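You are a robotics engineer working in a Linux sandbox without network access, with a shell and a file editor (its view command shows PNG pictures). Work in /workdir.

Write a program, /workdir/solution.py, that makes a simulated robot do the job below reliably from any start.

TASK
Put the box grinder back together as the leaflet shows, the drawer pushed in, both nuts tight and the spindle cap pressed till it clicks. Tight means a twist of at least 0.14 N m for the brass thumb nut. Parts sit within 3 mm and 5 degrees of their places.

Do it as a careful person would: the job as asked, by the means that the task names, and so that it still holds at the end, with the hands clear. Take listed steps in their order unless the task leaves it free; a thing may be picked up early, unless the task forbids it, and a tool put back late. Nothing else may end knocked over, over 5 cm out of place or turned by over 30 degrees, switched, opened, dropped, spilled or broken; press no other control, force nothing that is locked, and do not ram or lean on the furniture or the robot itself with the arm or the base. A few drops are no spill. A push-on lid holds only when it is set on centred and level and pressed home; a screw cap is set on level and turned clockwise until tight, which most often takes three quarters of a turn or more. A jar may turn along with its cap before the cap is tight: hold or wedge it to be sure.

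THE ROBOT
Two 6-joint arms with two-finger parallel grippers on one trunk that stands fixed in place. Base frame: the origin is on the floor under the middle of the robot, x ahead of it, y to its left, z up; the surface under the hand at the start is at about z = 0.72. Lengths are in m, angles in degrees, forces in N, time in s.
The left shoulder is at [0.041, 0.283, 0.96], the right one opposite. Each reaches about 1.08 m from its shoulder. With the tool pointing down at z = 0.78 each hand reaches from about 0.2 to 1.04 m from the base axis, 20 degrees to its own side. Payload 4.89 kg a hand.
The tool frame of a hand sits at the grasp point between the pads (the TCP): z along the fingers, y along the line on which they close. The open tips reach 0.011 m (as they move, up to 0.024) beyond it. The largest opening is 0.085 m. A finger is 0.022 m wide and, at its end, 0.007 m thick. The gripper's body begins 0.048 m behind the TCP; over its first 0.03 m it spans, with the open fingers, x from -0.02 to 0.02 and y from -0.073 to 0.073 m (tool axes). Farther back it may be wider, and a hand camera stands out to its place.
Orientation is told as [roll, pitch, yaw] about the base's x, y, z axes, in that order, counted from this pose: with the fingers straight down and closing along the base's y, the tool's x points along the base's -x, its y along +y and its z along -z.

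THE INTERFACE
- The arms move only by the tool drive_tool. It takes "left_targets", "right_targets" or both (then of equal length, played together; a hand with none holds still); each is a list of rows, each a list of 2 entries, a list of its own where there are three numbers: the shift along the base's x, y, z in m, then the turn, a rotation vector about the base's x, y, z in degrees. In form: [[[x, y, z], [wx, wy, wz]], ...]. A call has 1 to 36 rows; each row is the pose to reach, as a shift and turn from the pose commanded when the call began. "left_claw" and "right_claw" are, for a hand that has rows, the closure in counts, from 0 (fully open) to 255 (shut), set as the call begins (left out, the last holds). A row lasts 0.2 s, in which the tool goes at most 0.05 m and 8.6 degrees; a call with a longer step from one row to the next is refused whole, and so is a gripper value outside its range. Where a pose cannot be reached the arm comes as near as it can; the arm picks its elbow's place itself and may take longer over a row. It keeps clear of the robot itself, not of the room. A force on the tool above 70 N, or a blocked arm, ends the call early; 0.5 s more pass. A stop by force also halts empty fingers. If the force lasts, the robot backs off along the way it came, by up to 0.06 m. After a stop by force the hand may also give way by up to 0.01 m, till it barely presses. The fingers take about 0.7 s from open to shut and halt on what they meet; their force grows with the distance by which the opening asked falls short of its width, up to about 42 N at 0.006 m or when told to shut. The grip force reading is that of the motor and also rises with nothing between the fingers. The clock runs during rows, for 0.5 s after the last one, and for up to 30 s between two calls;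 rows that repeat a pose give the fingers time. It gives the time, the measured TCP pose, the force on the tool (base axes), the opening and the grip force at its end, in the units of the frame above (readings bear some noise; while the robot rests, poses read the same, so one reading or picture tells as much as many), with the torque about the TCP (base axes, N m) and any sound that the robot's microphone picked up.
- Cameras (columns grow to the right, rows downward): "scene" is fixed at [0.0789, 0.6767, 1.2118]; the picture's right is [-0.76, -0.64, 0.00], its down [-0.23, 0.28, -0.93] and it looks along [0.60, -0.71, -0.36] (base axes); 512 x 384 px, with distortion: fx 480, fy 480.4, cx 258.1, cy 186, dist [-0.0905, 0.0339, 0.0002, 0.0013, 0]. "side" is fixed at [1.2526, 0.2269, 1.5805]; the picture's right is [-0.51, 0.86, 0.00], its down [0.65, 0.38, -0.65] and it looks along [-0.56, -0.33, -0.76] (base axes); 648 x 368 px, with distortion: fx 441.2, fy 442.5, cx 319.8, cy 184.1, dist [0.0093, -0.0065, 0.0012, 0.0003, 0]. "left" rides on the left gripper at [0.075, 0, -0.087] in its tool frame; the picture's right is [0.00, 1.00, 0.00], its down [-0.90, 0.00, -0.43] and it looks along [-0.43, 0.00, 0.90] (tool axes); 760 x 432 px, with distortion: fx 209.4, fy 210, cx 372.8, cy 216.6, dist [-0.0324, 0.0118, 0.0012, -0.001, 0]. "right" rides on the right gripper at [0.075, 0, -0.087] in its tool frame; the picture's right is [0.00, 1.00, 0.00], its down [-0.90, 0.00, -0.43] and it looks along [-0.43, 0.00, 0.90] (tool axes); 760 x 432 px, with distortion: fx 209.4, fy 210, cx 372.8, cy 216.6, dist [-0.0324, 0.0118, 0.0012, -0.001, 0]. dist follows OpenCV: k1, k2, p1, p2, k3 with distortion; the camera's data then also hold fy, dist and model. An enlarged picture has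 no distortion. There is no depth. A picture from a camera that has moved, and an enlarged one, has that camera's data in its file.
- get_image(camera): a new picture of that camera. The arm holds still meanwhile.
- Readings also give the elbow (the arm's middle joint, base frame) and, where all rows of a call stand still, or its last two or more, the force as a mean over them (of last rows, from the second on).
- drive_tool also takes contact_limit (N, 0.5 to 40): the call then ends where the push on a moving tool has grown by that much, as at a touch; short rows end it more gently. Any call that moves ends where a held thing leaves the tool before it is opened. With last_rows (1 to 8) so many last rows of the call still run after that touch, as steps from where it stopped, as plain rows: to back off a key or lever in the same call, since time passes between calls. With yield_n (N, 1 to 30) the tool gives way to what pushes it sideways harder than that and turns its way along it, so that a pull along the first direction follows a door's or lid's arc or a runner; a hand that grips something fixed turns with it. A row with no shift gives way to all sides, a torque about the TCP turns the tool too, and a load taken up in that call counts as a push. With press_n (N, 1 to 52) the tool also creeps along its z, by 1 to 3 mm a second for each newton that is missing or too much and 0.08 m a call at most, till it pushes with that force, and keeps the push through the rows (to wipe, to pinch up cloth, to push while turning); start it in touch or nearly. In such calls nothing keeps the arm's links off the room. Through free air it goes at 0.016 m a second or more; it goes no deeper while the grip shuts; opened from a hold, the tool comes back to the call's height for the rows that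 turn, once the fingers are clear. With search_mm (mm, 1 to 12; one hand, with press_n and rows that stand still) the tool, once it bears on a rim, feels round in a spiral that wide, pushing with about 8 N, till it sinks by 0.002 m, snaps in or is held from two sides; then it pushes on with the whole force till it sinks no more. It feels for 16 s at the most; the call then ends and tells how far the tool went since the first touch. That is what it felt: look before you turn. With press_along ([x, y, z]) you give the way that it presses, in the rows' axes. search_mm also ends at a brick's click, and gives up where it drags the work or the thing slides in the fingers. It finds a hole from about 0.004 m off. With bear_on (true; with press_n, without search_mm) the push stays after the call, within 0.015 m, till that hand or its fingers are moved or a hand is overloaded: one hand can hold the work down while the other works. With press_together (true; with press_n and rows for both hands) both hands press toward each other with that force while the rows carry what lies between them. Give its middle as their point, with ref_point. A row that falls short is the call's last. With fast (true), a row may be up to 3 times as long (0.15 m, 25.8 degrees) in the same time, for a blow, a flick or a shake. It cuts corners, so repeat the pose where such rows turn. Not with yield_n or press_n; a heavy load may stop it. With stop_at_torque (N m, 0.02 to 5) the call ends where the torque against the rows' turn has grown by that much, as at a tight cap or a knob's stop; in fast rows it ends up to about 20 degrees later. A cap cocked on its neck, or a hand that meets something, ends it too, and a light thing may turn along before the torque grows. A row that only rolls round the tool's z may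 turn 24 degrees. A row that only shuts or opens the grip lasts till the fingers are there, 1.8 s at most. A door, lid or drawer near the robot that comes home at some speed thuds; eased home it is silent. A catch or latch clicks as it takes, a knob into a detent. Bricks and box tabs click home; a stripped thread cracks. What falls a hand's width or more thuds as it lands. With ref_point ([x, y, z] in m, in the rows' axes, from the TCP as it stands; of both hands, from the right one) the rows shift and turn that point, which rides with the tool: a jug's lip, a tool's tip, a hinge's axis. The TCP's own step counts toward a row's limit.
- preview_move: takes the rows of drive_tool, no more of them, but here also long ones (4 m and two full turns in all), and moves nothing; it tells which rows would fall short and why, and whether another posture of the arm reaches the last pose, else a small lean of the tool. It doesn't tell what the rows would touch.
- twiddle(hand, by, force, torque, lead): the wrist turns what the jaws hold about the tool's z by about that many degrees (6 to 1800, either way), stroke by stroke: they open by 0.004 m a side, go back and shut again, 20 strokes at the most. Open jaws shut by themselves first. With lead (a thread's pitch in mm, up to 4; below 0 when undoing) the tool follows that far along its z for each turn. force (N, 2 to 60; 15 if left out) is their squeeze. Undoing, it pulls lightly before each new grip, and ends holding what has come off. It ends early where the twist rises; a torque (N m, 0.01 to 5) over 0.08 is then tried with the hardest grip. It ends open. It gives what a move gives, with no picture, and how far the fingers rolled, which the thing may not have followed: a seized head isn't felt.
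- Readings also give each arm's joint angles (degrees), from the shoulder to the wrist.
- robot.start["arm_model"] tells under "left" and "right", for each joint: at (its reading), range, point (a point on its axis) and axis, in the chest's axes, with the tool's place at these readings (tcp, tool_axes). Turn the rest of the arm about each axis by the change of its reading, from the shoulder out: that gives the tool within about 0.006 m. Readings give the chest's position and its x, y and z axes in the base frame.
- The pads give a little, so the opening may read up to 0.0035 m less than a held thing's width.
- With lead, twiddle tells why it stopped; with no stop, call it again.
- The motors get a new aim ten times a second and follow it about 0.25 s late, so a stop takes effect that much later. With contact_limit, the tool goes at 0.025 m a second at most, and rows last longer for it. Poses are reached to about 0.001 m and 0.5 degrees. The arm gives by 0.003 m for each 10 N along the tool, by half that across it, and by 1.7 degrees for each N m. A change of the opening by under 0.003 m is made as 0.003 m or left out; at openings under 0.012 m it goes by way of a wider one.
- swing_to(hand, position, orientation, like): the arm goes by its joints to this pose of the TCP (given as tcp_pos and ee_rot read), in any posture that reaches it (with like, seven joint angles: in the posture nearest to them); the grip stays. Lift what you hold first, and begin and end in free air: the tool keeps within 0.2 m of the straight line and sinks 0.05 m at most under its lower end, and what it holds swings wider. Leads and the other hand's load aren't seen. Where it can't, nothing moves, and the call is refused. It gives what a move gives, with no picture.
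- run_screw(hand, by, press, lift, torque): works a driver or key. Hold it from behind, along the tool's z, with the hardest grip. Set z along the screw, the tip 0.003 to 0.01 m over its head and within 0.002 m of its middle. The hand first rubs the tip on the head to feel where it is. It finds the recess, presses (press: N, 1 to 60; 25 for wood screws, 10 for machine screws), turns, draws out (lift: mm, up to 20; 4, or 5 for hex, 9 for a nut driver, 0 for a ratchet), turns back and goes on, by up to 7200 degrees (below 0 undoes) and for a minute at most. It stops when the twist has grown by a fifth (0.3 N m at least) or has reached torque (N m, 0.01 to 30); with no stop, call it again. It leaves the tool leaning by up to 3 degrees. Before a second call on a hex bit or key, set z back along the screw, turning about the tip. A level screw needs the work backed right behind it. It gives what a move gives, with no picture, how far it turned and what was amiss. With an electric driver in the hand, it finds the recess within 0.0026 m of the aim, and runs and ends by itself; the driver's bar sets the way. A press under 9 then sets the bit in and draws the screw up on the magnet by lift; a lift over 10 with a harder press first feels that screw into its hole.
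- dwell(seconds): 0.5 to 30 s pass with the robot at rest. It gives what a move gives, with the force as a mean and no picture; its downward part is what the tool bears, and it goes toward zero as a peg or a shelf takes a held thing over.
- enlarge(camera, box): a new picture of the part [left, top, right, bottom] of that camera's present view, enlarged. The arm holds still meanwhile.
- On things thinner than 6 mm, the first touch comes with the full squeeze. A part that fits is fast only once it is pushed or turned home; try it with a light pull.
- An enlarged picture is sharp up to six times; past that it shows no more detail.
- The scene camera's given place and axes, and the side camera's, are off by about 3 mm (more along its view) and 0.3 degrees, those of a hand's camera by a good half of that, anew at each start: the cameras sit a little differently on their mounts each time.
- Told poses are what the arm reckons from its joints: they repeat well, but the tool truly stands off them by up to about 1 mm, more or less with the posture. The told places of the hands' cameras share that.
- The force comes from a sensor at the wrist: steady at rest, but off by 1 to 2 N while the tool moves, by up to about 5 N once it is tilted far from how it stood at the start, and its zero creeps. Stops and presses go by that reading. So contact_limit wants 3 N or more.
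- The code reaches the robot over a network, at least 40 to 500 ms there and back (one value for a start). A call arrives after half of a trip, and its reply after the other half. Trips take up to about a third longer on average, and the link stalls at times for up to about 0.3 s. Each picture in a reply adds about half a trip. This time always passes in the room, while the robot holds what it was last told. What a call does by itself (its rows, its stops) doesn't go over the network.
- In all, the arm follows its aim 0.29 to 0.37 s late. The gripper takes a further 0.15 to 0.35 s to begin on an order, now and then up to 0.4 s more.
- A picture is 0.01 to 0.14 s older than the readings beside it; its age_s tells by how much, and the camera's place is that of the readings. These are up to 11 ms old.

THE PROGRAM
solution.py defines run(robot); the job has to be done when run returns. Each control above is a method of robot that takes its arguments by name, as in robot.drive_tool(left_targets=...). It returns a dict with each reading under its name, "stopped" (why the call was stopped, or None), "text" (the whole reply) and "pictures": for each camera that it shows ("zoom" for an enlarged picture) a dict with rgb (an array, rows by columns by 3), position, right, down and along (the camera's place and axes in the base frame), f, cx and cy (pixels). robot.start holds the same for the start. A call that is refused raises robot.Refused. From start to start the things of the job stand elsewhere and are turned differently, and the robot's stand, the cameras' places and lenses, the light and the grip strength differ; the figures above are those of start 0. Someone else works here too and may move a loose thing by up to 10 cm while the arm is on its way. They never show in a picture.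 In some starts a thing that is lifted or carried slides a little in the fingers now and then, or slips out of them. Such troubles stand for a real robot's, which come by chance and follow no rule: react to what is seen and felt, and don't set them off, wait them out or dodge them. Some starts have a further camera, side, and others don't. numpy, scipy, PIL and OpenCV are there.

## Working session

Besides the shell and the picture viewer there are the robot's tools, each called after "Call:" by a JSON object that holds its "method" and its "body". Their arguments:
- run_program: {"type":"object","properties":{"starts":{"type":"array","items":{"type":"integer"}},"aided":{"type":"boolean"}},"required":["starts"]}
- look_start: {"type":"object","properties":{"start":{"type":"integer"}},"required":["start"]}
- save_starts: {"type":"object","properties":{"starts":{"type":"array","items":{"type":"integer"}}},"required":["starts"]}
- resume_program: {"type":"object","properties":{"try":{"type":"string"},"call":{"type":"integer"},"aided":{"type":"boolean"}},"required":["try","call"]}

Start 0 reads:
time_s: 0.0
left_tcp_pos: [0.5929, 0.2095, 1.0252]
left_ee_rot: [0.0, 0.0, 0.0]
left_force: [0.0, 0.0, 0.0]
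left_torque: [0.0, 0.0, 0.0]
left_gripper_width: 0.0852
left_grasp_force: 0.0
left_joint angles: [8.0, 11.0, 0.0, 95.3, 106.2, 90.0, 8.0]
left_elbow: [0.139, 0.4019, 1.3769]
right_tcp_pos: [0.6623, -0.2488, 1.0388]
right_ee_rot: [0.0, 0.0, 0.0]
right_force: [0.0, 0.0, 0.0]
right_torque: [0.0, 0.0, 0.0]
right_gripper_width: 0.0852
right_grasp_force: 0.1
right_joint angles: [3.5, 17.7, 0.0, 84.7, 102.3, 90.0, 3.5]
right_elbow: [0.188, -0.4049, 1.365]
chest position: [0.0002, 0.0, 0.9601]
chest axes: [[1.0, -0.0002, 0.0], [0.0002, 1.0, 0.0], [0.0, 0.0, 1.0]]
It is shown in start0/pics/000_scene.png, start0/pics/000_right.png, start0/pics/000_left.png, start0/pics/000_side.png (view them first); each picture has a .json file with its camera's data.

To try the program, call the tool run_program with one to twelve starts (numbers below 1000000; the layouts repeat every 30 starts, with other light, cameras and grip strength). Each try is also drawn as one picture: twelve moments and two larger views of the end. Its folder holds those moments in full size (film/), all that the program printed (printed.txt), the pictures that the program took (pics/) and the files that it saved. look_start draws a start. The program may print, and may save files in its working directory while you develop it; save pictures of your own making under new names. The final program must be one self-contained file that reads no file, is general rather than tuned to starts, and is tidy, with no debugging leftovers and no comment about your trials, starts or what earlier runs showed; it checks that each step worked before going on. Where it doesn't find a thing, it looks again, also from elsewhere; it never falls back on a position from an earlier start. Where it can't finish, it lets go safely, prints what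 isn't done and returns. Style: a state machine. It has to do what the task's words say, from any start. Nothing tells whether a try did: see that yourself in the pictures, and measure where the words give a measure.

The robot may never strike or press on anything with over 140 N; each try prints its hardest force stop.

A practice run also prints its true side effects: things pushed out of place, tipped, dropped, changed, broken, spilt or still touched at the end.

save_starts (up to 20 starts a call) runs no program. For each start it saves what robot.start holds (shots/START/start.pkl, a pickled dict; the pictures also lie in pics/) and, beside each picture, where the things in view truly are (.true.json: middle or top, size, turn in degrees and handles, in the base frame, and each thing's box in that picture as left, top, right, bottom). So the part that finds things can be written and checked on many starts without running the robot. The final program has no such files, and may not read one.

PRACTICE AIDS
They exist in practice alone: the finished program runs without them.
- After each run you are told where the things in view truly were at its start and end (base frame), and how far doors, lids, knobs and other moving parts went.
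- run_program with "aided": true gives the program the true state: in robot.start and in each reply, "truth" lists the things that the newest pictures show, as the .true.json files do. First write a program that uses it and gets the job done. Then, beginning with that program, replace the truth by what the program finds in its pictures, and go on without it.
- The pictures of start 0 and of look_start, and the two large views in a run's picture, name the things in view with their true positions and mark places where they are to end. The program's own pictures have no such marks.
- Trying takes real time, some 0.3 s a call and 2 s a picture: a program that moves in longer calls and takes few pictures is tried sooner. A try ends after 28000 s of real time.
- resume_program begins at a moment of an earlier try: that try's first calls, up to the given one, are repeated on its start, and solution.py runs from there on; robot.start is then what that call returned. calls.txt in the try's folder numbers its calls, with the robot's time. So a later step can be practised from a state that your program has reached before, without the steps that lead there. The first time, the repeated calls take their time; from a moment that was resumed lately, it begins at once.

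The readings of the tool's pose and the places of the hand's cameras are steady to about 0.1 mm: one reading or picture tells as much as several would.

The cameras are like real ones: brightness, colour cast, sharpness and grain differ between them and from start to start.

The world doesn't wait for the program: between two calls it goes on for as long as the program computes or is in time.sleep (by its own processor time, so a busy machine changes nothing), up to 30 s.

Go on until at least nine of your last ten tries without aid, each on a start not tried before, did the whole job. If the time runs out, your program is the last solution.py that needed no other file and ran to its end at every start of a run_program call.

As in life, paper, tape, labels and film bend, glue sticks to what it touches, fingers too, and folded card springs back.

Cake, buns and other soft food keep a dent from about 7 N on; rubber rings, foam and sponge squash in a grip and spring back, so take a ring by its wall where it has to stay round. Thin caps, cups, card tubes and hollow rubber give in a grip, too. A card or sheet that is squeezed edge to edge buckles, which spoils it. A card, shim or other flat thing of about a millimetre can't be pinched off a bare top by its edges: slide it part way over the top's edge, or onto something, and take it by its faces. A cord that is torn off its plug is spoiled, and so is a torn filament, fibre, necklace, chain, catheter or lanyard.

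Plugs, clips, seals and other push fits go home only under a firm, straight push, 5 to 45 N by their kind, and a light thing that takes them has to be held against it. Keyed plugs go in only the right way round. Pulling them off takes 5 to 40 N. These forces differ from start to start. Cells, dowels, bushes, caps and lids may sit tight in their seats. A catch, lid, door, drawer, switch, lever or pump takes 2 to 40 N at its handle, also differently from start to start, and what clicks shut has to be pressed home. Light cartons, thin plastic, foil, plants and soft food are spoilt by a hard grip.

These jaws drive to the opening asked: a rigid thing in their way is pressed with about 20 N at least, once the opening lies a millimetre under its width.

```bash
cd /workdir; ls -laR . | head -50; nproc; free -g; python3 -c "import cv2, scipy, numpy; print(cv2.__version__, scipy.__version__, numpy.__version__)"; pip list 2>/dev/null
```

```text
.:
total 16
drwxr-xr-x  4 agent agent 4096 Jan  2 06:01 .
drwxr-xr-x 22 root  root  4096 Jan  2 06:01 ..
drwxr-xr-x  2 agent agent 4096 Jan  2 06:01 pics
drwxr-xr-x  3 agent agent 4096 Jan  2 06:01 start0

./pics:
total 8
drwxr-xr-x 2 agent agent 4096 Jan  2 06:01 .
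drwxr-xr-x 4 agent agent 4096 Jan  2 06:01 ..

./start0:
total 12
drwxr-xr-x 3 agent agent 4096 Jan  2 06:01 .
drwxr-xr-x 4 agent agent 4096 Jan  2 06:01 ..
drwxr-xr-x 2 agent agent 4096 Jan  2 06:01 pics

./start0/pics:
total 1632
drwxr-xr-x 2 agent agent   4096 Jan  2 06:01 .
drwxr-xr-x 3 agent agent   4096 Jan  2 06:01 ..
-rw-r--r-- 1 agent agent    269 Jan  1  1970 000_left.json
-rw-r--r-- 1 agent agent 428345 Jan  1  1970 000_left.png
-rw-r--r-- 1 agent agent    274 Jan  1  1970 000_right.json
-rw-r--r-- 1 agent agent 495979 Jan  1  1970 000_right.png
-rw-r--r-- 1 agent agent    275 Jan  1  1970 000_scene.json
-rw-r--r-- 1 agent agent 308869 Jan  1  1970 000_scene.png
-rw-r--r-- 1 agent agent    275 Jan  1  1970 000_side.json
-rw-r--r-- 1 agent agent 403034 Jan  1  1970 000_side.png
2
               total        used        free      shared  buff/cache   available
Mem:               3           0           3           0           0           3
Swap:              0           0           0
4.12.0 1.16.1 2.3.5
```

View /workdir/start0/pics/000_scene.png

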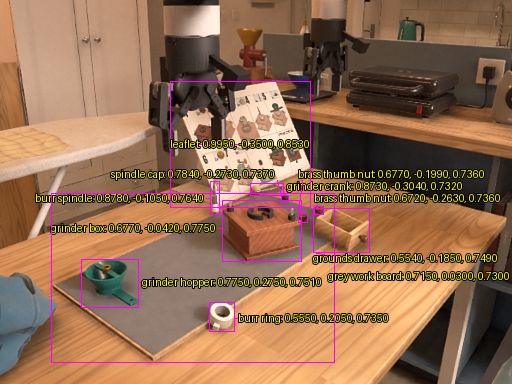

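View /workdir/start0/pics/000_right.png

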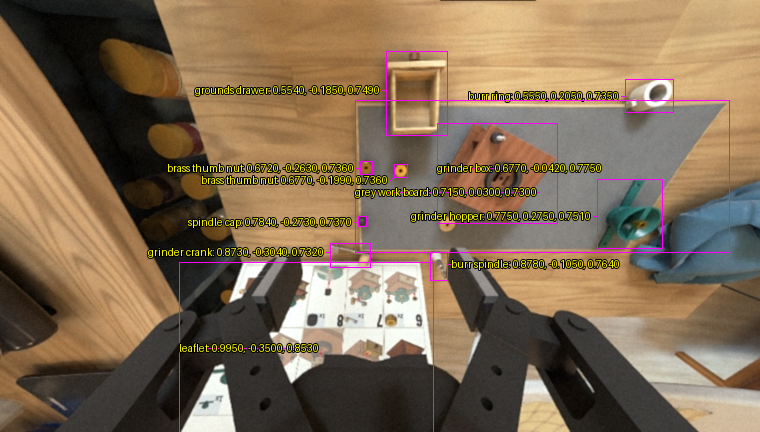

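View /workdir/start0/pics/000_left.png

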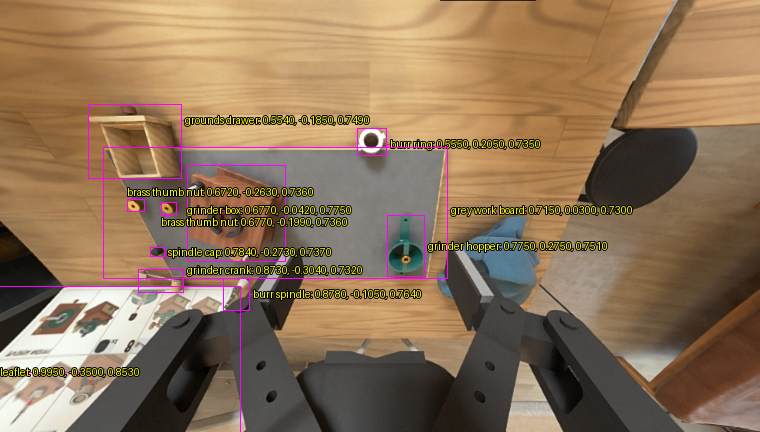

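View /workdir/start0/pics/000_side.png

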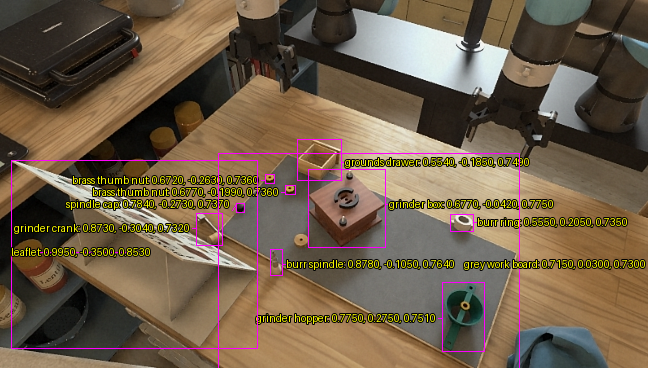

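Call:
{"method": "save_starts", "body": {"starts": [0,1,2,3,4,5,6,7,8,9,10,11,12,13,14,15,16,17,18,19]}}

```text
shots/0: start.pkl, pics/000_scene.true.json, pics/000_right.true.json, pics/000_left.true.json, pics/000_side.true.json
shots/1: start.pkl, pics/000_scene.true.json, pics/000_right.true.json, pics/000_left.true.json, pics/000_side.true.json
shots/2: start.pkl, pics/000_scene.true.json, pics/000_right.true.json, pics/000_left.true.json, pics/000_side.true.json
shots/3: start.pkl, pics/000_scene.true.json, pics/000_right.true.json, pics/000_left.true.json, pics/000_side.true.json
shots/4: start.pkl, pics/000_scene.true.json, pics/000_right.true.json, pics/000_left.true.json, pics/000_side.true.json
shots/5: start.pkl, pics/000_scene.true.json, pics/000_right.true.json, pics/000_left.true.json, pics/000_side.true.json
shots/6: start.pkl, pics/000_scene.true.json, pics/000_right.true.json, pics/000_left.true.json, pics/000_side.true.json
shots/7: start.pkl, pics/000_scene.true.json, pics/000_right.true.json, pics/000_left.true.json, pics/000_side.true.json
shots/8: start.pkl, pics/000_scene.true.json, pics/000_right.true.json, pics/000_left.true.json, pics/000_side.true.json
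shots/9: start.pkl, pics/000_scene.true.json, pics/000_right.true.json, pics/000_left.true.json, pics/000_side.true.json
shots/10: start.pkl, pics/000_scene.true.json, pics/000_right.true.json, pics/000_left.true.json, pics/000_side.true.json
shots/11: start.pkl, pics/000_scene.true.json, pics/000_right.true.json, pics/000_left.true.json, pics/000_side.true.json
shots/12: start.pkl, pics/000_scene.true.json, pics/000_right.true.json, pics/000_left.true.json, pics/000_side.true.json
shots/13: start.pkl, pics/000_scene.true.json, pics/000_right.true.json, pics/000_left.true.json, pics/000_side.true.json
shots/14: start.pkl, pics/000_scene.true.json, pics/000_right.true.json, pics/000_left.true.json, pics/000_side.true.json
shots/15: start.pkl, pics/000_scene.true.json, pics/000_right.true.json, pics/000_left.true.json, pics/000_side.true.json
shots/16: start.pkl, pics/000_scene.true.json, pics/000_right.true.json, pics/000_left.true.json, pics/000_side.true.json
shots/17: start.pkl, pics/000_scene.true.json, pics/000_right.true.json, pics/000_left.true.json, pics/000_side.true.json
shots/18: start.pkl, pics/000_scene.true.json, pics/000_right.true.json, pics/000_left.true.json, pics/000_side.true.json
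shots/19: start.pkl, pics/000_scene.true.json, pics/000_right.true.json, pics/000_left.true.json, pics/000_side.true.json
```

```bash
cd /workdir; cat start0/pics/*.json; ls -R shots | head -40; cat shots/0/pics/*side*.true.json
```

```text
{"position": [0.5183, 0.21, 1.1114], "right": [-0.0001, 1.0, -0.0009], "down": [0.9028, 0.0005, 0.43], "along": [0.43, -0.0008, -0.9028], "f": 209.4, "cx": 372.8, "cy": 216.6, "fy": 210.0, "dist": [-0.0324, 0.0118, 0.0012, -0.001, 0], "model": "radial", "age_s": 0.054}{"position": [0.5876, -0.2491, 1.1263], "right": [0.0002, 1.0, -0.0009], "down": [0.9025, 0.0002, 0.4308], "along": [0.4308, -0.001, -0.9025], "f": 209.4, "cx": 372.8, "cy": 216.6, "fy": 210.0, "dist": [-0.0324, 0.0118, 0.0012, -0.001, 0], "model": "radial", "age_s": 0.025}{"position": [0.0789, 0.6767, 1.2118], "right": [-0.7649, -0.6441, 0.0], "down": [-0.2318, 0.2752, -0.933], "along": [0.601, -0.7137, -0.3598], "f": 480.0, "cx": 258.1, "cy": 186.0, "fy": 480.4, "dist": [-0.0905, 0.0339, 0.0002, 0.0013, 0], "model": "radial", "age_s": 0.064}{"position": [1.2526, 0.2269, 1.5805], "right": [-0.5079, 0.8614, 0.0], "down": [0.6511, 0.3839, -0.6548], "along": [-0.564, -0.3325, -0.7558], "f": 441.2, "cx": 319.8, "cy": 184.1, "fy": 442.5, "dist": [0.0093, -0.0065, 0.0012, 0.0003, 0], "model": "radial", "age_s": 0.096}shots:
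0
1
10
11
12
13
14
15
16
17
18
19
2
3
4
5
6
7
8
9

shots/0:
pics
start.pkl

shots/0/pics:
000_left.json
000_left.png
000_left.true.json
000_right.json
000_right.png
000_right.true.json
000_scene.json
000_scene.png
000_scene.true.json
000_side.json
000_side.png
000_side.true.json

{"time_s": 0.0, "things": [{"name": "grinder box", "centre": [0.677, -0.042, 0.775], "size": [0.124, 0.124, 0.093], "yaw": -23.0, "tilt": 0, "foot_top_z": [0.729, 0.822], "box": [308, 169, 385, 247]}, {"name": "grounds drawer", "centre": [0.554, -0.185, 0.749], "size": [0.084, 0.113, 0.045], "yaw": -88.0, "tilt": 10, "foot_top_z": [0.717, 0.782], "box": [297, 139, 341, 180]}, {"name": "burr ring", "centre": [0.555, 0.205, 0.735], "size": [0.052, 0.04, 0.02], "yaw": -66.0, "tilt": 16, "foot_top_z": [0.717, 0.753], "box": [450, 214, 473, 231]}, {"name": "burr spindle", "centre": [0.878, -0.105, 0.764], "size": [0.024, 0.024, 0.087], "yaw": 61.0, "tilt": 0, "foot_top_z": [0.72, 0.807], "box": [270, 249, 282, 275]}, {"name": "grinder hopper", "centre": [0.775, 0.275, 0.751], "size": [0.158, 0.076, 0.044], "yaw": 0.0, "tilt": 0, "foot_top_z": [0.729, 0.773], "box": [442, 282, 484, 351]}, {"name": "grinder crank", "centre": [0.873, -0.304, 0.732], "size": [0.092, 0.022, 0.031], "yaw": 73.0, "tilt": 79, "foot_top_z": [0.718, 0.747], "box": [196, 213, 222, 245]}, {"name": "brass thumb nut", "centre": [0.672, -0.263, 0.736], "size": [0.022, 0.022, 0.014], "yaw": -78.0, "tilt": 0, "foot_top_z": [0.729, 0.743], "box": [265, 174, 274, 183]}, {"name": "brass thumb nut", "centre": [0.677, -0.199, 0.736], "size": [0.022, 0.022, 0.014], "yaw": 132.0, "tilt": 0, "foot_top_z": [0.729, 0.743], "box": [285, 185, 295, 194]}, {"name": "spindle cap", "centre": [0.784, -0.273, 0.737], "size": [0.018, 0.018, 0.016], "yaw":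 165.0, "tilt": 0, "foot_top_z": [0.729, 0.744], "box": [236, 203, 244, 212]}, {"name": "grey work board", "centre": [0.715, 0.03, 0.73], "size": [0.62, 0.3, 0.02], "yaw": -90.0, "tilt": 0, "foot_top_z": [0.72, 0.74], "box": [218, 153, 519, 373]}, {"name": "leaflet", "centre": [0.995, -0.35, 0.853], "size": [0.42, 0.193, 0.265], "yaw": -90.0, "tilt": 0, "foot_top_z": [0.72, 0.985], "box": [11, 160, 257, 348]}]}
```

Call:
{"method": "save_starts", "body": {"starts": [20,21,22,23,24,25,26,27,28,29,30,31,32,33,34,35,36,37,38,39]}}

```text
shots/20: start.pkl, pics/000_scene.true.json, pics/000_right.true.json, pics/000_left.true.json, pics/000_side.true.json
shots/21: start.pkl, pics/000_scene.true.json, pics/000_right.true.json, pics/000_left.true.json, pics/000_side.true.json
shots/22: start.pkl, pics/000_scene.true.json, pics/000_right.true.json, pics/000_left.true.json, pics/000_side.true.json
shots/23: start.pkl, pics/000_scene.true.json, pics/000_right.true.json, pics/000_left.true.json, pics/000_side.true.json
shots/24: start.pkl, pics/000_scene.true.json, pics/000_right.true.json, pics/000_left.true.json, pics/000_side.true.json
shots/25: start.pkl, pics/000_scene.true.json, pics/000_right.true.json, pics/000_left.true.json, pics/000_side.true.json
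shots/26: start.pkl, pics/000_scene.true.json, pics/000_right.true.json, pics/000_left.true.json, pics/000_side.true.json
shots/27: start.pkl, pics/000_scene.true.json, pics/000_right.true.json, pics/000_left.true.json, pics/000_side.true.json
shots/28: start.pkl, pics/000_scene.true.json, pics/000_right.true.json, pics/000_left.true.json, pics/000_side.true.json
shots/29: start.pkl, pics/000_scene.true.json, pics/000_right.true.json, pics/000_left.true.json, pics/000_side.true.json
shots/30: start.pkl, pics/000_scene.true.json, pics/000_right.true.json, pics/000_left.true.json, pics/000_side.true.json
shots/31: start.pkl, pics/000_scene.true.json, pics/000_right.true.json, pics/000_left.true.json, pics/000_side.true.json
shots/32: start.pkl, pics/000_scene.true.json, pics/000_right.true.json, pics/000_left.true.json, pics/000_side.true.json
shots/33: start.pkl, pics/000_scene.true.json, pics/000_right.true.json, pics/000_left.true.json, pics/000_side.true.json
shots/34: start.pkl, pics/000_scene.true.json, pics/000_right.true.json, pics/000_left.true.json, pics/000_side.true.json
shots/35: start.pkl, pics/000_scene.true.json, pics/000_right.true.json, pics/000_left.true.json, pics/000_side.true.json
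shots/36: start.pkl, pics/000_scene.true.json, pics/000_right.true.json, pics/000_left.true.json, pics/000_side.true.json
shots/37: start.pkl, pics/000_scene.true.json, pics/000_right.true.json, pics/000_left.true.json, pics/000_side.true.json
shots/38: start.pkl, pics/000_scene.true.json, pics/000_right.true.json, pics/000_left.true.json, pics/000_side.true.json
shots/39: start.pkl, pics/000_scene.true.json, pics/000_right.true.json, pics/000_left.true.json, pics/000_side.true.json
```

```bash
cd /workdir; python3 -c "
import pickle
d=pickle.load(open('shots/0/start.pkl','rb'))
for k,v in d.items():
    if k=='pictures':
        for c,p in v.items(): print(c,{a:(b if a!='rgb' else b.shape) for a,b in p.items()})
    else: print(k,':',v)
"
cat > solution.py <<'E'
def run(robot):
    import numpy as np
    r=robot.enlarge(camera='scene', box=[165,75,320,200])
    print(r['text'])
    r=robot.enlarge(camera='side', box=[290,130,400,255])
    r=robot.enlarge(camera='side', box=[180,160,320,285])
    r=robot.enlarge(camera='side', box=[430,200,500,360])
    r=robot.enlarge(camera='scene', box=[205,180,375,270])
    r=robot.enlarge(camera='right', box=[320,40,570,290])
    print({k:(v if k!='rgb' else v.shape) for k,v in r['pictures']['zoom'].items()})
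E
```

```text
stopped : None
text : time_s: 0.0
left_tcp_pos: [0.5929, 0.2095, 1.0252]
left_ee_rot: [0.0, 0.0, 0.0]
left_force: [0.0, 0.0, 0.0]
left_torque: [0.0, 0.0, 0.0]
left_gripper_width: 0.0852
left_grasp_force: 0.0
left_joint angles: [8.0, 11.0, 0.0, 95.3, 106.2, 90.0, 8.0]
left_elbow: [0.139, 0.4019, 1.3769]
right_tcp_pos: [0.6623, -0.2488, 1.0388]
right_ee_rot: [0.0, 0.0, 0.0]
right_force: [0.0, 0.0, 0.0]
right_torque: [0.0, 0.0, 0.0]
right_gripper_width: 0.0852
right_grasp_force: 0.1
right_joint angles: [3.5, 17.7, 0.0, 84.7, 102.3, 90.0, 3.5]
right_elbow: [0.188, -0.4049, 1.365]
chest position: [0.0002, 0.0, 0.9601]
chest axes: [[1.0, -0.0002, 0.0], [0.0002, 1.0, 0.0], [0.0, 0.0, 1.0]]
time_s : 0.0
left_tcp_pos : [0.5929, 0.2095, 1.0252]
left_ee_rot : [0.0, 0.0, 0.0]
left_force : [0.0, 0.0, 0.0]
left_torque : [0.0, 0.0, 0.0]
left_gripper_width : 0.0852
left_grasp_force : 0.0
left_joint angles : [8.0, 11.0, 0.0, 95.3, 106.2, 90.0, 8.0]
left_elbow : [0.139, 0.4019, 1.3769]
right_tcp_pos : [0.6623, -0.2488, 1.0388]
right_ee_rot : [0.0, 0.0, 0.0]
right_force : [0.0, 0.0, 0.0]
right_torque : [0.0, 0.0, 0.0]
right_gripper_width : 0.0852
right_grasp_force : 0.1
right_joint angles : [3.5, 17.7, 0.0, 84.7, 102.3, 90.0, 3.5]
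right_elbow : [0.188, -0.4049, 1.365]
chest position : [0.0002, 0.0, 0.9601]
chest axes : [[1.0, -0.0002, 0.0], [0.0002, 1.0, 0.0], [0.0, 0.0, 1.0]]
scene {'position': array([0.0789, 0.6767, 1.2118]), 'right': array([-0.7649, -0.6441,  0.    ]), 'down': array([-0.2318,  0.2752, -0.933 ]), 'along': array([ 0.601 , -0.7137, -0.3598]), 'f': 480.0, 'cx': 258.1, 'cy': 186.0, 'fy': 480.4, 'dist': array([-0.0905,  0.0339,  0.0002,  0.0013,  0.    ]), 'model': 'radial', 'age_s': 0.064, 'rgb': (384, 512, 3)}
right {'position': array([ 0.5876, -0.2491,  1.1263]), 'right': array([ 2.e-04,  1.e+00, -9.e-04]), 'down': array([9.025e-01, 2.000e-04, 4.308e-01]), 'along': array([ 0.4308, -0.001 , -0.9025]), 'f': 209.4, 'cx': 372.8, 'cy': 216.6, 'fy': 210.0, 'dist': array([-0.0324,  0.0118,  0.0012, -0.001 ,  0.    ]), 'model': 'radial', 'age_s': 0.025, 'rgb': (432, 760, 3)}
left {'position': array([0.5183, 0.21  , 1.1114]), 'right': array([-1.e-04,  1.e+00, -9.e-04]), 'down': array([9.028e-01, 5.000e-04, 4.300e-01]), 'along': array([ 4.300e-01, -8.000e-04, -9.028e-01]), 'f': 209.4, 'cx': 372.8, 'cy': 216.6, 'fy': 210.0, 'dist': array([-0.0324,  0.0118,  0.0012, -0.001 ,  0.    ]), 'model': 'radial', 'age_s': 0.054, 'rgb': (432, 760, 3)}
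side {'position': array([1.2526, 0.2269, 1.5805]), 'right': array([-0.5079,  0.8614,  0.    ]), 'down': array([ 0.6511,  0.3839, -0.6548]), 'along': array([-0.564 , -0.3325, -0.7558]), 'f': 441.2, 'cx': 319.8, 'cy': 184.1, 'fy': 442.5, 'dist': array([ 0.0093, -0.0065,  0.0012,  0.0003,  0.    ]), 'model': 'radial', 'age_s': 0.096, 'rgb': (368, 648, 3)}
arm_model : {'left': {'at': [8.01, 10.98, 0.0, 95.31, 106.25, 89.99, 8.0], 'range': [[-170.0, 170.0], [-95.0, 112.0], [0.0, 0.0], [2.0, 164.0], [-66.0, 273.0], [-170.0, 170.0], [-175.0, 175.0]], 'point': [[0.06, 0.42, 0.0], [0.0408, 0.2833, 0.0], [0.0408, 0.2833, 0.0], [0.1392, 0.4018, 0.4172], [0.5118, 0.3493, 0.3073], [0.4941, 0.2236, 0.3073], [0.593, 0.2096, 0.2072]], 'axis': [[0.0, 0.0, -1.0], [0.1394, 0.9902, 0.0], [0.0, 0.0, 0.0], [0.1394, 0.9902, 0.0], [-0.1394, -0.9902, 0.0], [0.9902, -0.1394, -0.0007], [0.0007, 0.0001, 1.0]], 'slides': [False, False, False, False, False, False, False], 'tcp': [0.5929, 0.2096, 0.0652], 'tool_axes': [[-1.0, 0.0002, 0.0007], [0.0002, 1.0, -0.0001], [-0.0007, -0.0001, -1.0]]}, 'right': {'at': [3.51, 17.66, 0.0, 84.69, 102.34, 90.0, 3.52], 'range': [[-170.0, 170.0], [-95.0, 112.0], [0.0, 0.0], [2.0, 164.0], [-66.0, 273.0], [-170.0, 170.0], [-175.0, 175.0]], 'point': [[0.06, -0.42, 0.0], [0.0515, -0.2823, 0.0], [0.0515, -0.2823, 0.0], [0.1883, -0.4051, 0.405], [0.5705, -0.3816, 0.3211], [0.5627, -0.2549, 0.3211], [0.6625, -0.2488, 0.2211]], 'axis': [[0.0, 0.0, 1.0], [-0.0613, 0.9981, 0.0], [0.0, 0.0, 0.0], [-0.0613, 0.9981, 0.0], [0.0613, -0.9981, 0.0], [-0.9981, -0.0613, 0.0002], [-0.0002, 0.0001, -1.0]], 'slides': [False, False, False, False, False, False, False], 'tcp': [0.6625, -0.2487, 0.079], 'tool_axes': [[-1.0, 0.0001, 0.0002], [0.0001, 1.0, 0.0001], [-0.0002, 0.0001, -1.0]]}}
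```

Call:
{"method": "run_program", "body": {"starts": [0]}}

```text
start 0: the program ran to its end; ended at 2 s after 6 calls; force stops 0; side effects: none; picture: runs/003_start0/film.png
truly, at the start (base frame, m): grinder box middle [0.677, -0.042, 0.775], turned -23.0 degrees; grounds drawer middle [0.554, -0.185, 0.749], turned -88.0 degrees; burr ring middle [0.555, 0.205, 0.735], turned -66.0 degrees; burr spindle middle [0.878, -0.105, 0.764], turned 61.0 degrees; grinder hopper middle [0.775, 0.275, 0.751], turned 0.0 degrees; grinder crank middle [0.873, -0.304, 0.732], turned 73.0 degrees; brass thumb nut middle [0.672, -0.263, 0.736], turned -78.0 degrees; brass thumb nut middle [0.677, -0.199, 0.736], turned 132.0 degrees; spindle cap middle [0.784, -0.273, 0.737], turned 165.0 degrees; grey work board middle [0.715, 0.03, 0.73], turned -90.0 degrees; leaflet middle [0.995, -0.35, 0.853], turned -90.0 degrees
truly, at the end (base frame, m): grinder box middle [0.677, -0.042, 0.775], turned -23.0 degrees; grounds drawer middle [0.554, -0.185, 0.749], turned -88.0 degrees; burr ring middle [0.555, 0.205, 0.735], turned -66.0 degrees; burr spindle middle [0.878, -0.105, 0.764], turned 61.0 degrees; grinder hopper middle [0.775, 0.275, 0.751], turned 0.0 degrees; grinder crank middle [0.873, -0.304, 0.732], turned 73.0 degrees; brass thumb nut middle [0.672, -0.263, 0.736], turned -78.0 degrees; brass thumb nut middle [0.677, -0.199, 0.736], turned 132.0 degrees; spindle cap middle [0.784, -0.273, 0.737], turned 165.0 degrees; grey work board middle [0.715, 0.03, 0.73], turned -90.0 degrees; leaflet middle [0.995, -0.35, 0.853], turned -90.0 degrees
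3.05 times; it has an f, cx and cy of its own
{'position': array([ 0.5876, -0.2489,  1.1263]), 'right': array([-0.e+00,  1.e+00, -9.e-04]), 'down': array([9.025e-01, 4.000e-04, 4.308e-01]), 'along': array([ 4.308e-01, -9.000e-04, -9.025e-01]), 'f': 355.7, 'cx': 253.4, 'cy': 307.5, 'age_s': 0.046, 'rgb': (434, 760, 3)}
```

```bash
cd /workdir; ls -R runs/003_start0; cat runs/003_start0/calls.txt; cat runs/003_start0/printed.txt | head -50
```

```text
runs/003_start0:
calls.txt
film
film.png
pics
printed.txt
solution.py

runs/003_start0/film:
00_0s.png
01_0s.png
02_0s.png
03_0s.png
04_0s.png
05_0s.png
06_2s.png
07_2s.png
08_2s.png
09_2s.png
10_2s.png
11_2s.png

runs/003_start0/pics:
000_left.json
000_left.png
000_right.json
000_right.png
000_scene.json
000_scene.png
000_side.json
000_side.png
001_zoom.json
001_zoom.png
002_zoom.json
002_zoom.png
003_zoom.json
003_zoom.png
004_zoom.json
004_zoom.png
005_zoom.json
005_zoom.png
006_zoom.json
006_zoom.png
1 0.1 s enlarge
2 0.4 s enlarge
3 0.7 s enlarge
4 1.0 s enlarge
5 1.3 s enlarge
6 1.6 s enlarge
3.05 times; it has an f, cx and cy of its own
{'position': array([ 0.5876, -0.2489,  1.1263]), 'right': array([-0.e+00,  1.e+00, -9.e-04]), 'down': array([9.025e-01, 4.000e-04, 4.308e-01]), 'along': array([ 4.308e-01, -9.000e-04, -9.025e-01]), 'f': 355.7, 'cx': 253.4, 'cy': 307.5, 'age_s': 0.046, 'rgb': (434, 760, 3)}
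```

View /workdir/runs/003_start0/pics/001_zoom.png

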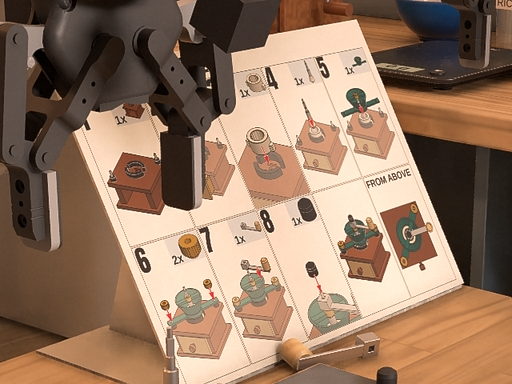

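View /workdir/runs/003_start0/pics/002_zoom.png

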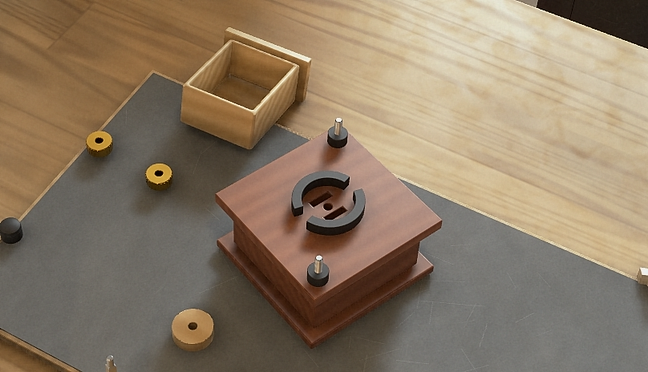

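View /workdir/runs/003_start0/pics/003_zoom.png

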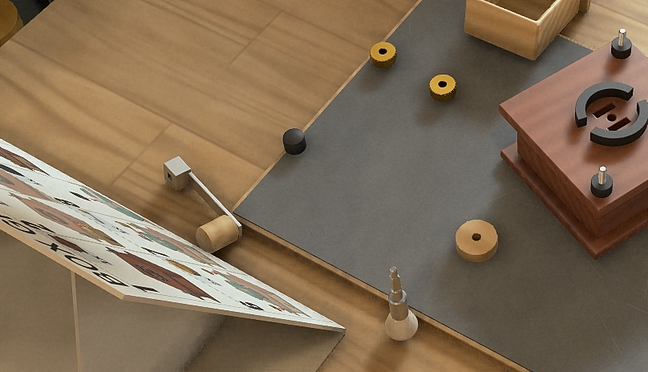

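View /workdir/runs/003_start0/pics/005_zoom.png

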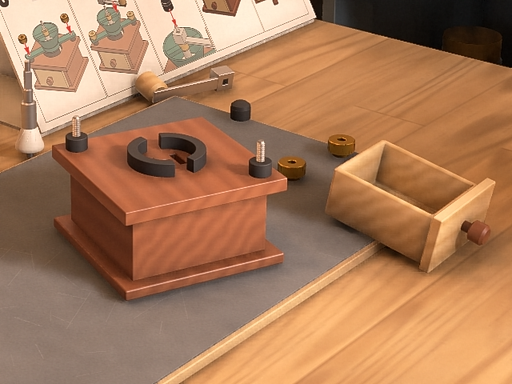

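View /workdir/runs/003_start0/pics/006_zoom.png

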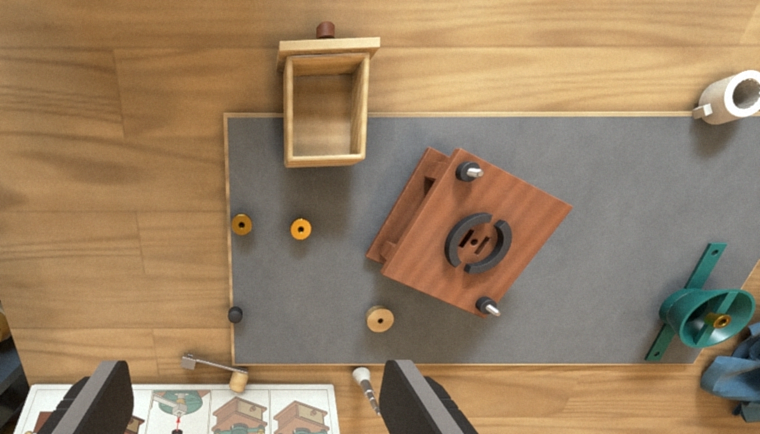

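View /workdir/runs/003_start0/film.png

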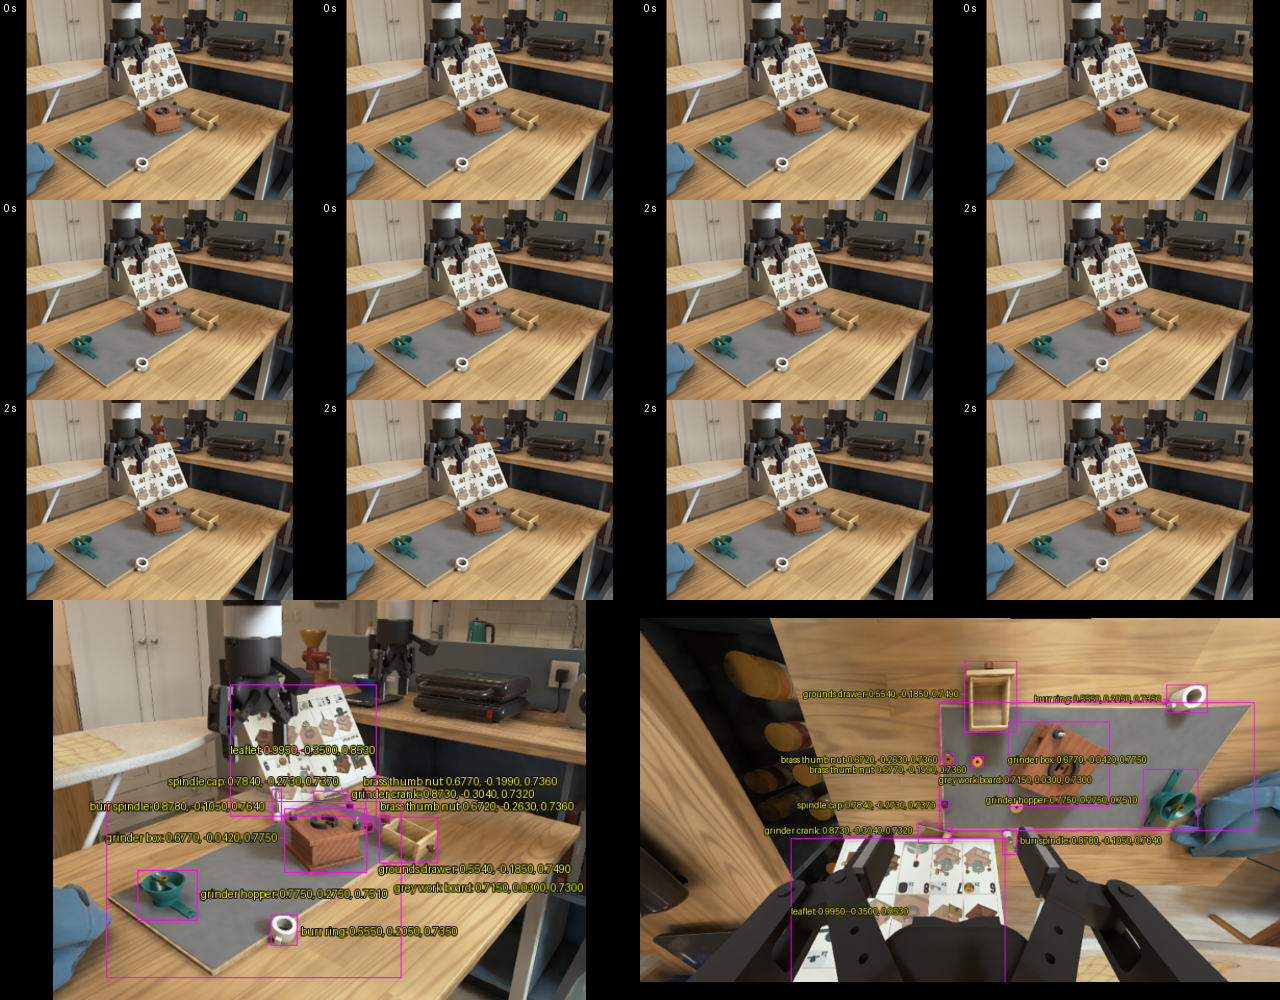

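```bash
cd /workdir; cat > tab.py <<'E'
import json,glob,pickle
for s in range(40):
    T={}
    for f in glob.glob(f'shots/{s}/pics/*.true.json'):
        for t in json.load(open(f))['things']:
            T[(t['name'],tuple(t['centre']))]=t
    d=pickle.load(open(f'shots/{s}/start.pkl','rb'))
    print('==',s,d['left_tcp_pos'],d['right_tcp_pos'],d['chest position'],list(d['pictures']), d['pictures']['scene']['position'])
    for k in sorted(T):
        t=T[k]
        print('  ',t['name'],t['centre'],t['size'],t['yaw'],t['tilt'],t['foot_top_z'], {a:b for a,b in t.items() if a not in('name','centre','size','yaw','tilt','foot_top_z','box')} or '')
E
python3 tab.py > tab.txt; head -130 tab.txt
```

```text
== 0 [0.5929, 0.2095, 1.0252] [0.6623, -0.2488, 1.0388] [0.0002, 0.0, 0.9601] ['scene', 'right', 'left', 'side'] [0.0789 0.6767 1.2118]
   brass thumb nut [0.672, -0.263, 0.736] [0.022, 0.022, 0.014] -78.0 0 [0.729, 0.743] 
   brass thumb nut [0.677, -0.199, 0.736] [0.022, 0.022, 0.014] 132.0 0 [0.729, 0.743] 
   burr ring [0.555, 0.205, 0.735] [0.052, 0.04, 0.02] -66.0 16 [0.717, 0.753] 
   burr spindle [0.878, -0.105, 0.764] [0.024, 0.024, 0.087] 61.0 0 [0.72, 0.807] 
   grey work board [0.715, 0.03, 0.73] [0.62, 0.3, 0.02] -90.0 0 [0.72, 0.74] 
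   grinder box [0.677, -0.042, 0.775] [0.124, 0.124, 0.093] -23.0 0 [0.729, 0.822] 
   grinder crank [0.873, -0.304, 0.732] [0.092, 0.022, 0.031] 73.0 79 [0.718, 0.747] 
   grinder hopper [0.775, 0.275, 0.751] [0.158, 0.076, 0.044] 0.0 0 [0.729, 0.773] 
   grounds drawer [0.554, -0.185, 0.749] [0.084, 0.113, 0.045] -88.0 10 [0.717, 0.782] 
   leaflet [0.995, -0.35, 0.853] [0.42, 0.193, 0.265] -90.0 0 [0.72, 0.985] 
   spindle cap [0.784, -0.273, 0.737] [0.018, 0.018, 0.016] 165.0 0 [0.729, 0.744] 
== 1 [0.5369, 0.161, 1.066] [0.546, -0.2522, 1.0221] [-0.0, 0.0, 0.96] ['scene', 'right', 'left', 'side'] [ 0.042  -0.7981  1.1276]
   brass thumb nut [0.727, -0.292, 0.736] [0.022, 0.022, 0.014] 176.0 0 [0.729, 0.743] 
   brass thumb nut [0.757, -0.232, 0.736] [0.022, 0.022, 0.014] 124.0 0 [0.729, 0.743] 
   burr ring [0.698, 0.229, 0.739] [0.052, 0.04, 0.02] 70.0 0 [0.729, 0.749] 
   burr spindle [0.908, -0.205, 0.772] [0.024, 0.024, 0.087] 37.0 0 [0.729, 0.816] 
   grinder box [0.732, -0.114, 0.775] [0.124, 0.124, 0.093] 172.0 0 [0.729, 0.822] 
   grinder crank [0.796, -0.339, 0.744] [0.092, 0.022, 0.031] 147.0 0 [0.729, 0.76] 
   grinder hopper [0.883, 0.209, 0.751] [0.158, 0.076, 0.044] -1.0 0 [0.729, 0.773] 
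   grounds drawer [0.662, 0.035, 0.75] [0.084, 0.113, 0.045] -11.0 9 [0.719, 0.78] 
   spindle cap [0.877, -0.337, 0.737] [0.018, 0.018, 0.016] 86.0 0 [0.729, 0.744] 
== 2 [0.6325, 0.2268, 1.0835] [0.5899, -0.3053, 1.1068] [0.0001, -0.0002, 0.9601] ['scene', 'right', 'left', 'side'] [0.0556 0.5259 1.173 ]Traceback (most recent call last):
  File "/workdir/tab.py", line 11, in <module>
    print('  ',t['name'],t['centre'],t['size'],t['yaw'],t['tilt'],t['foot_top_z'], {a:b for a,b in t.items() if a not in('name','centre','size','yaw','tilt','foot_top_z','box')} or '')
                                     ~^^^^^^^^
KeyError: 'size'
```

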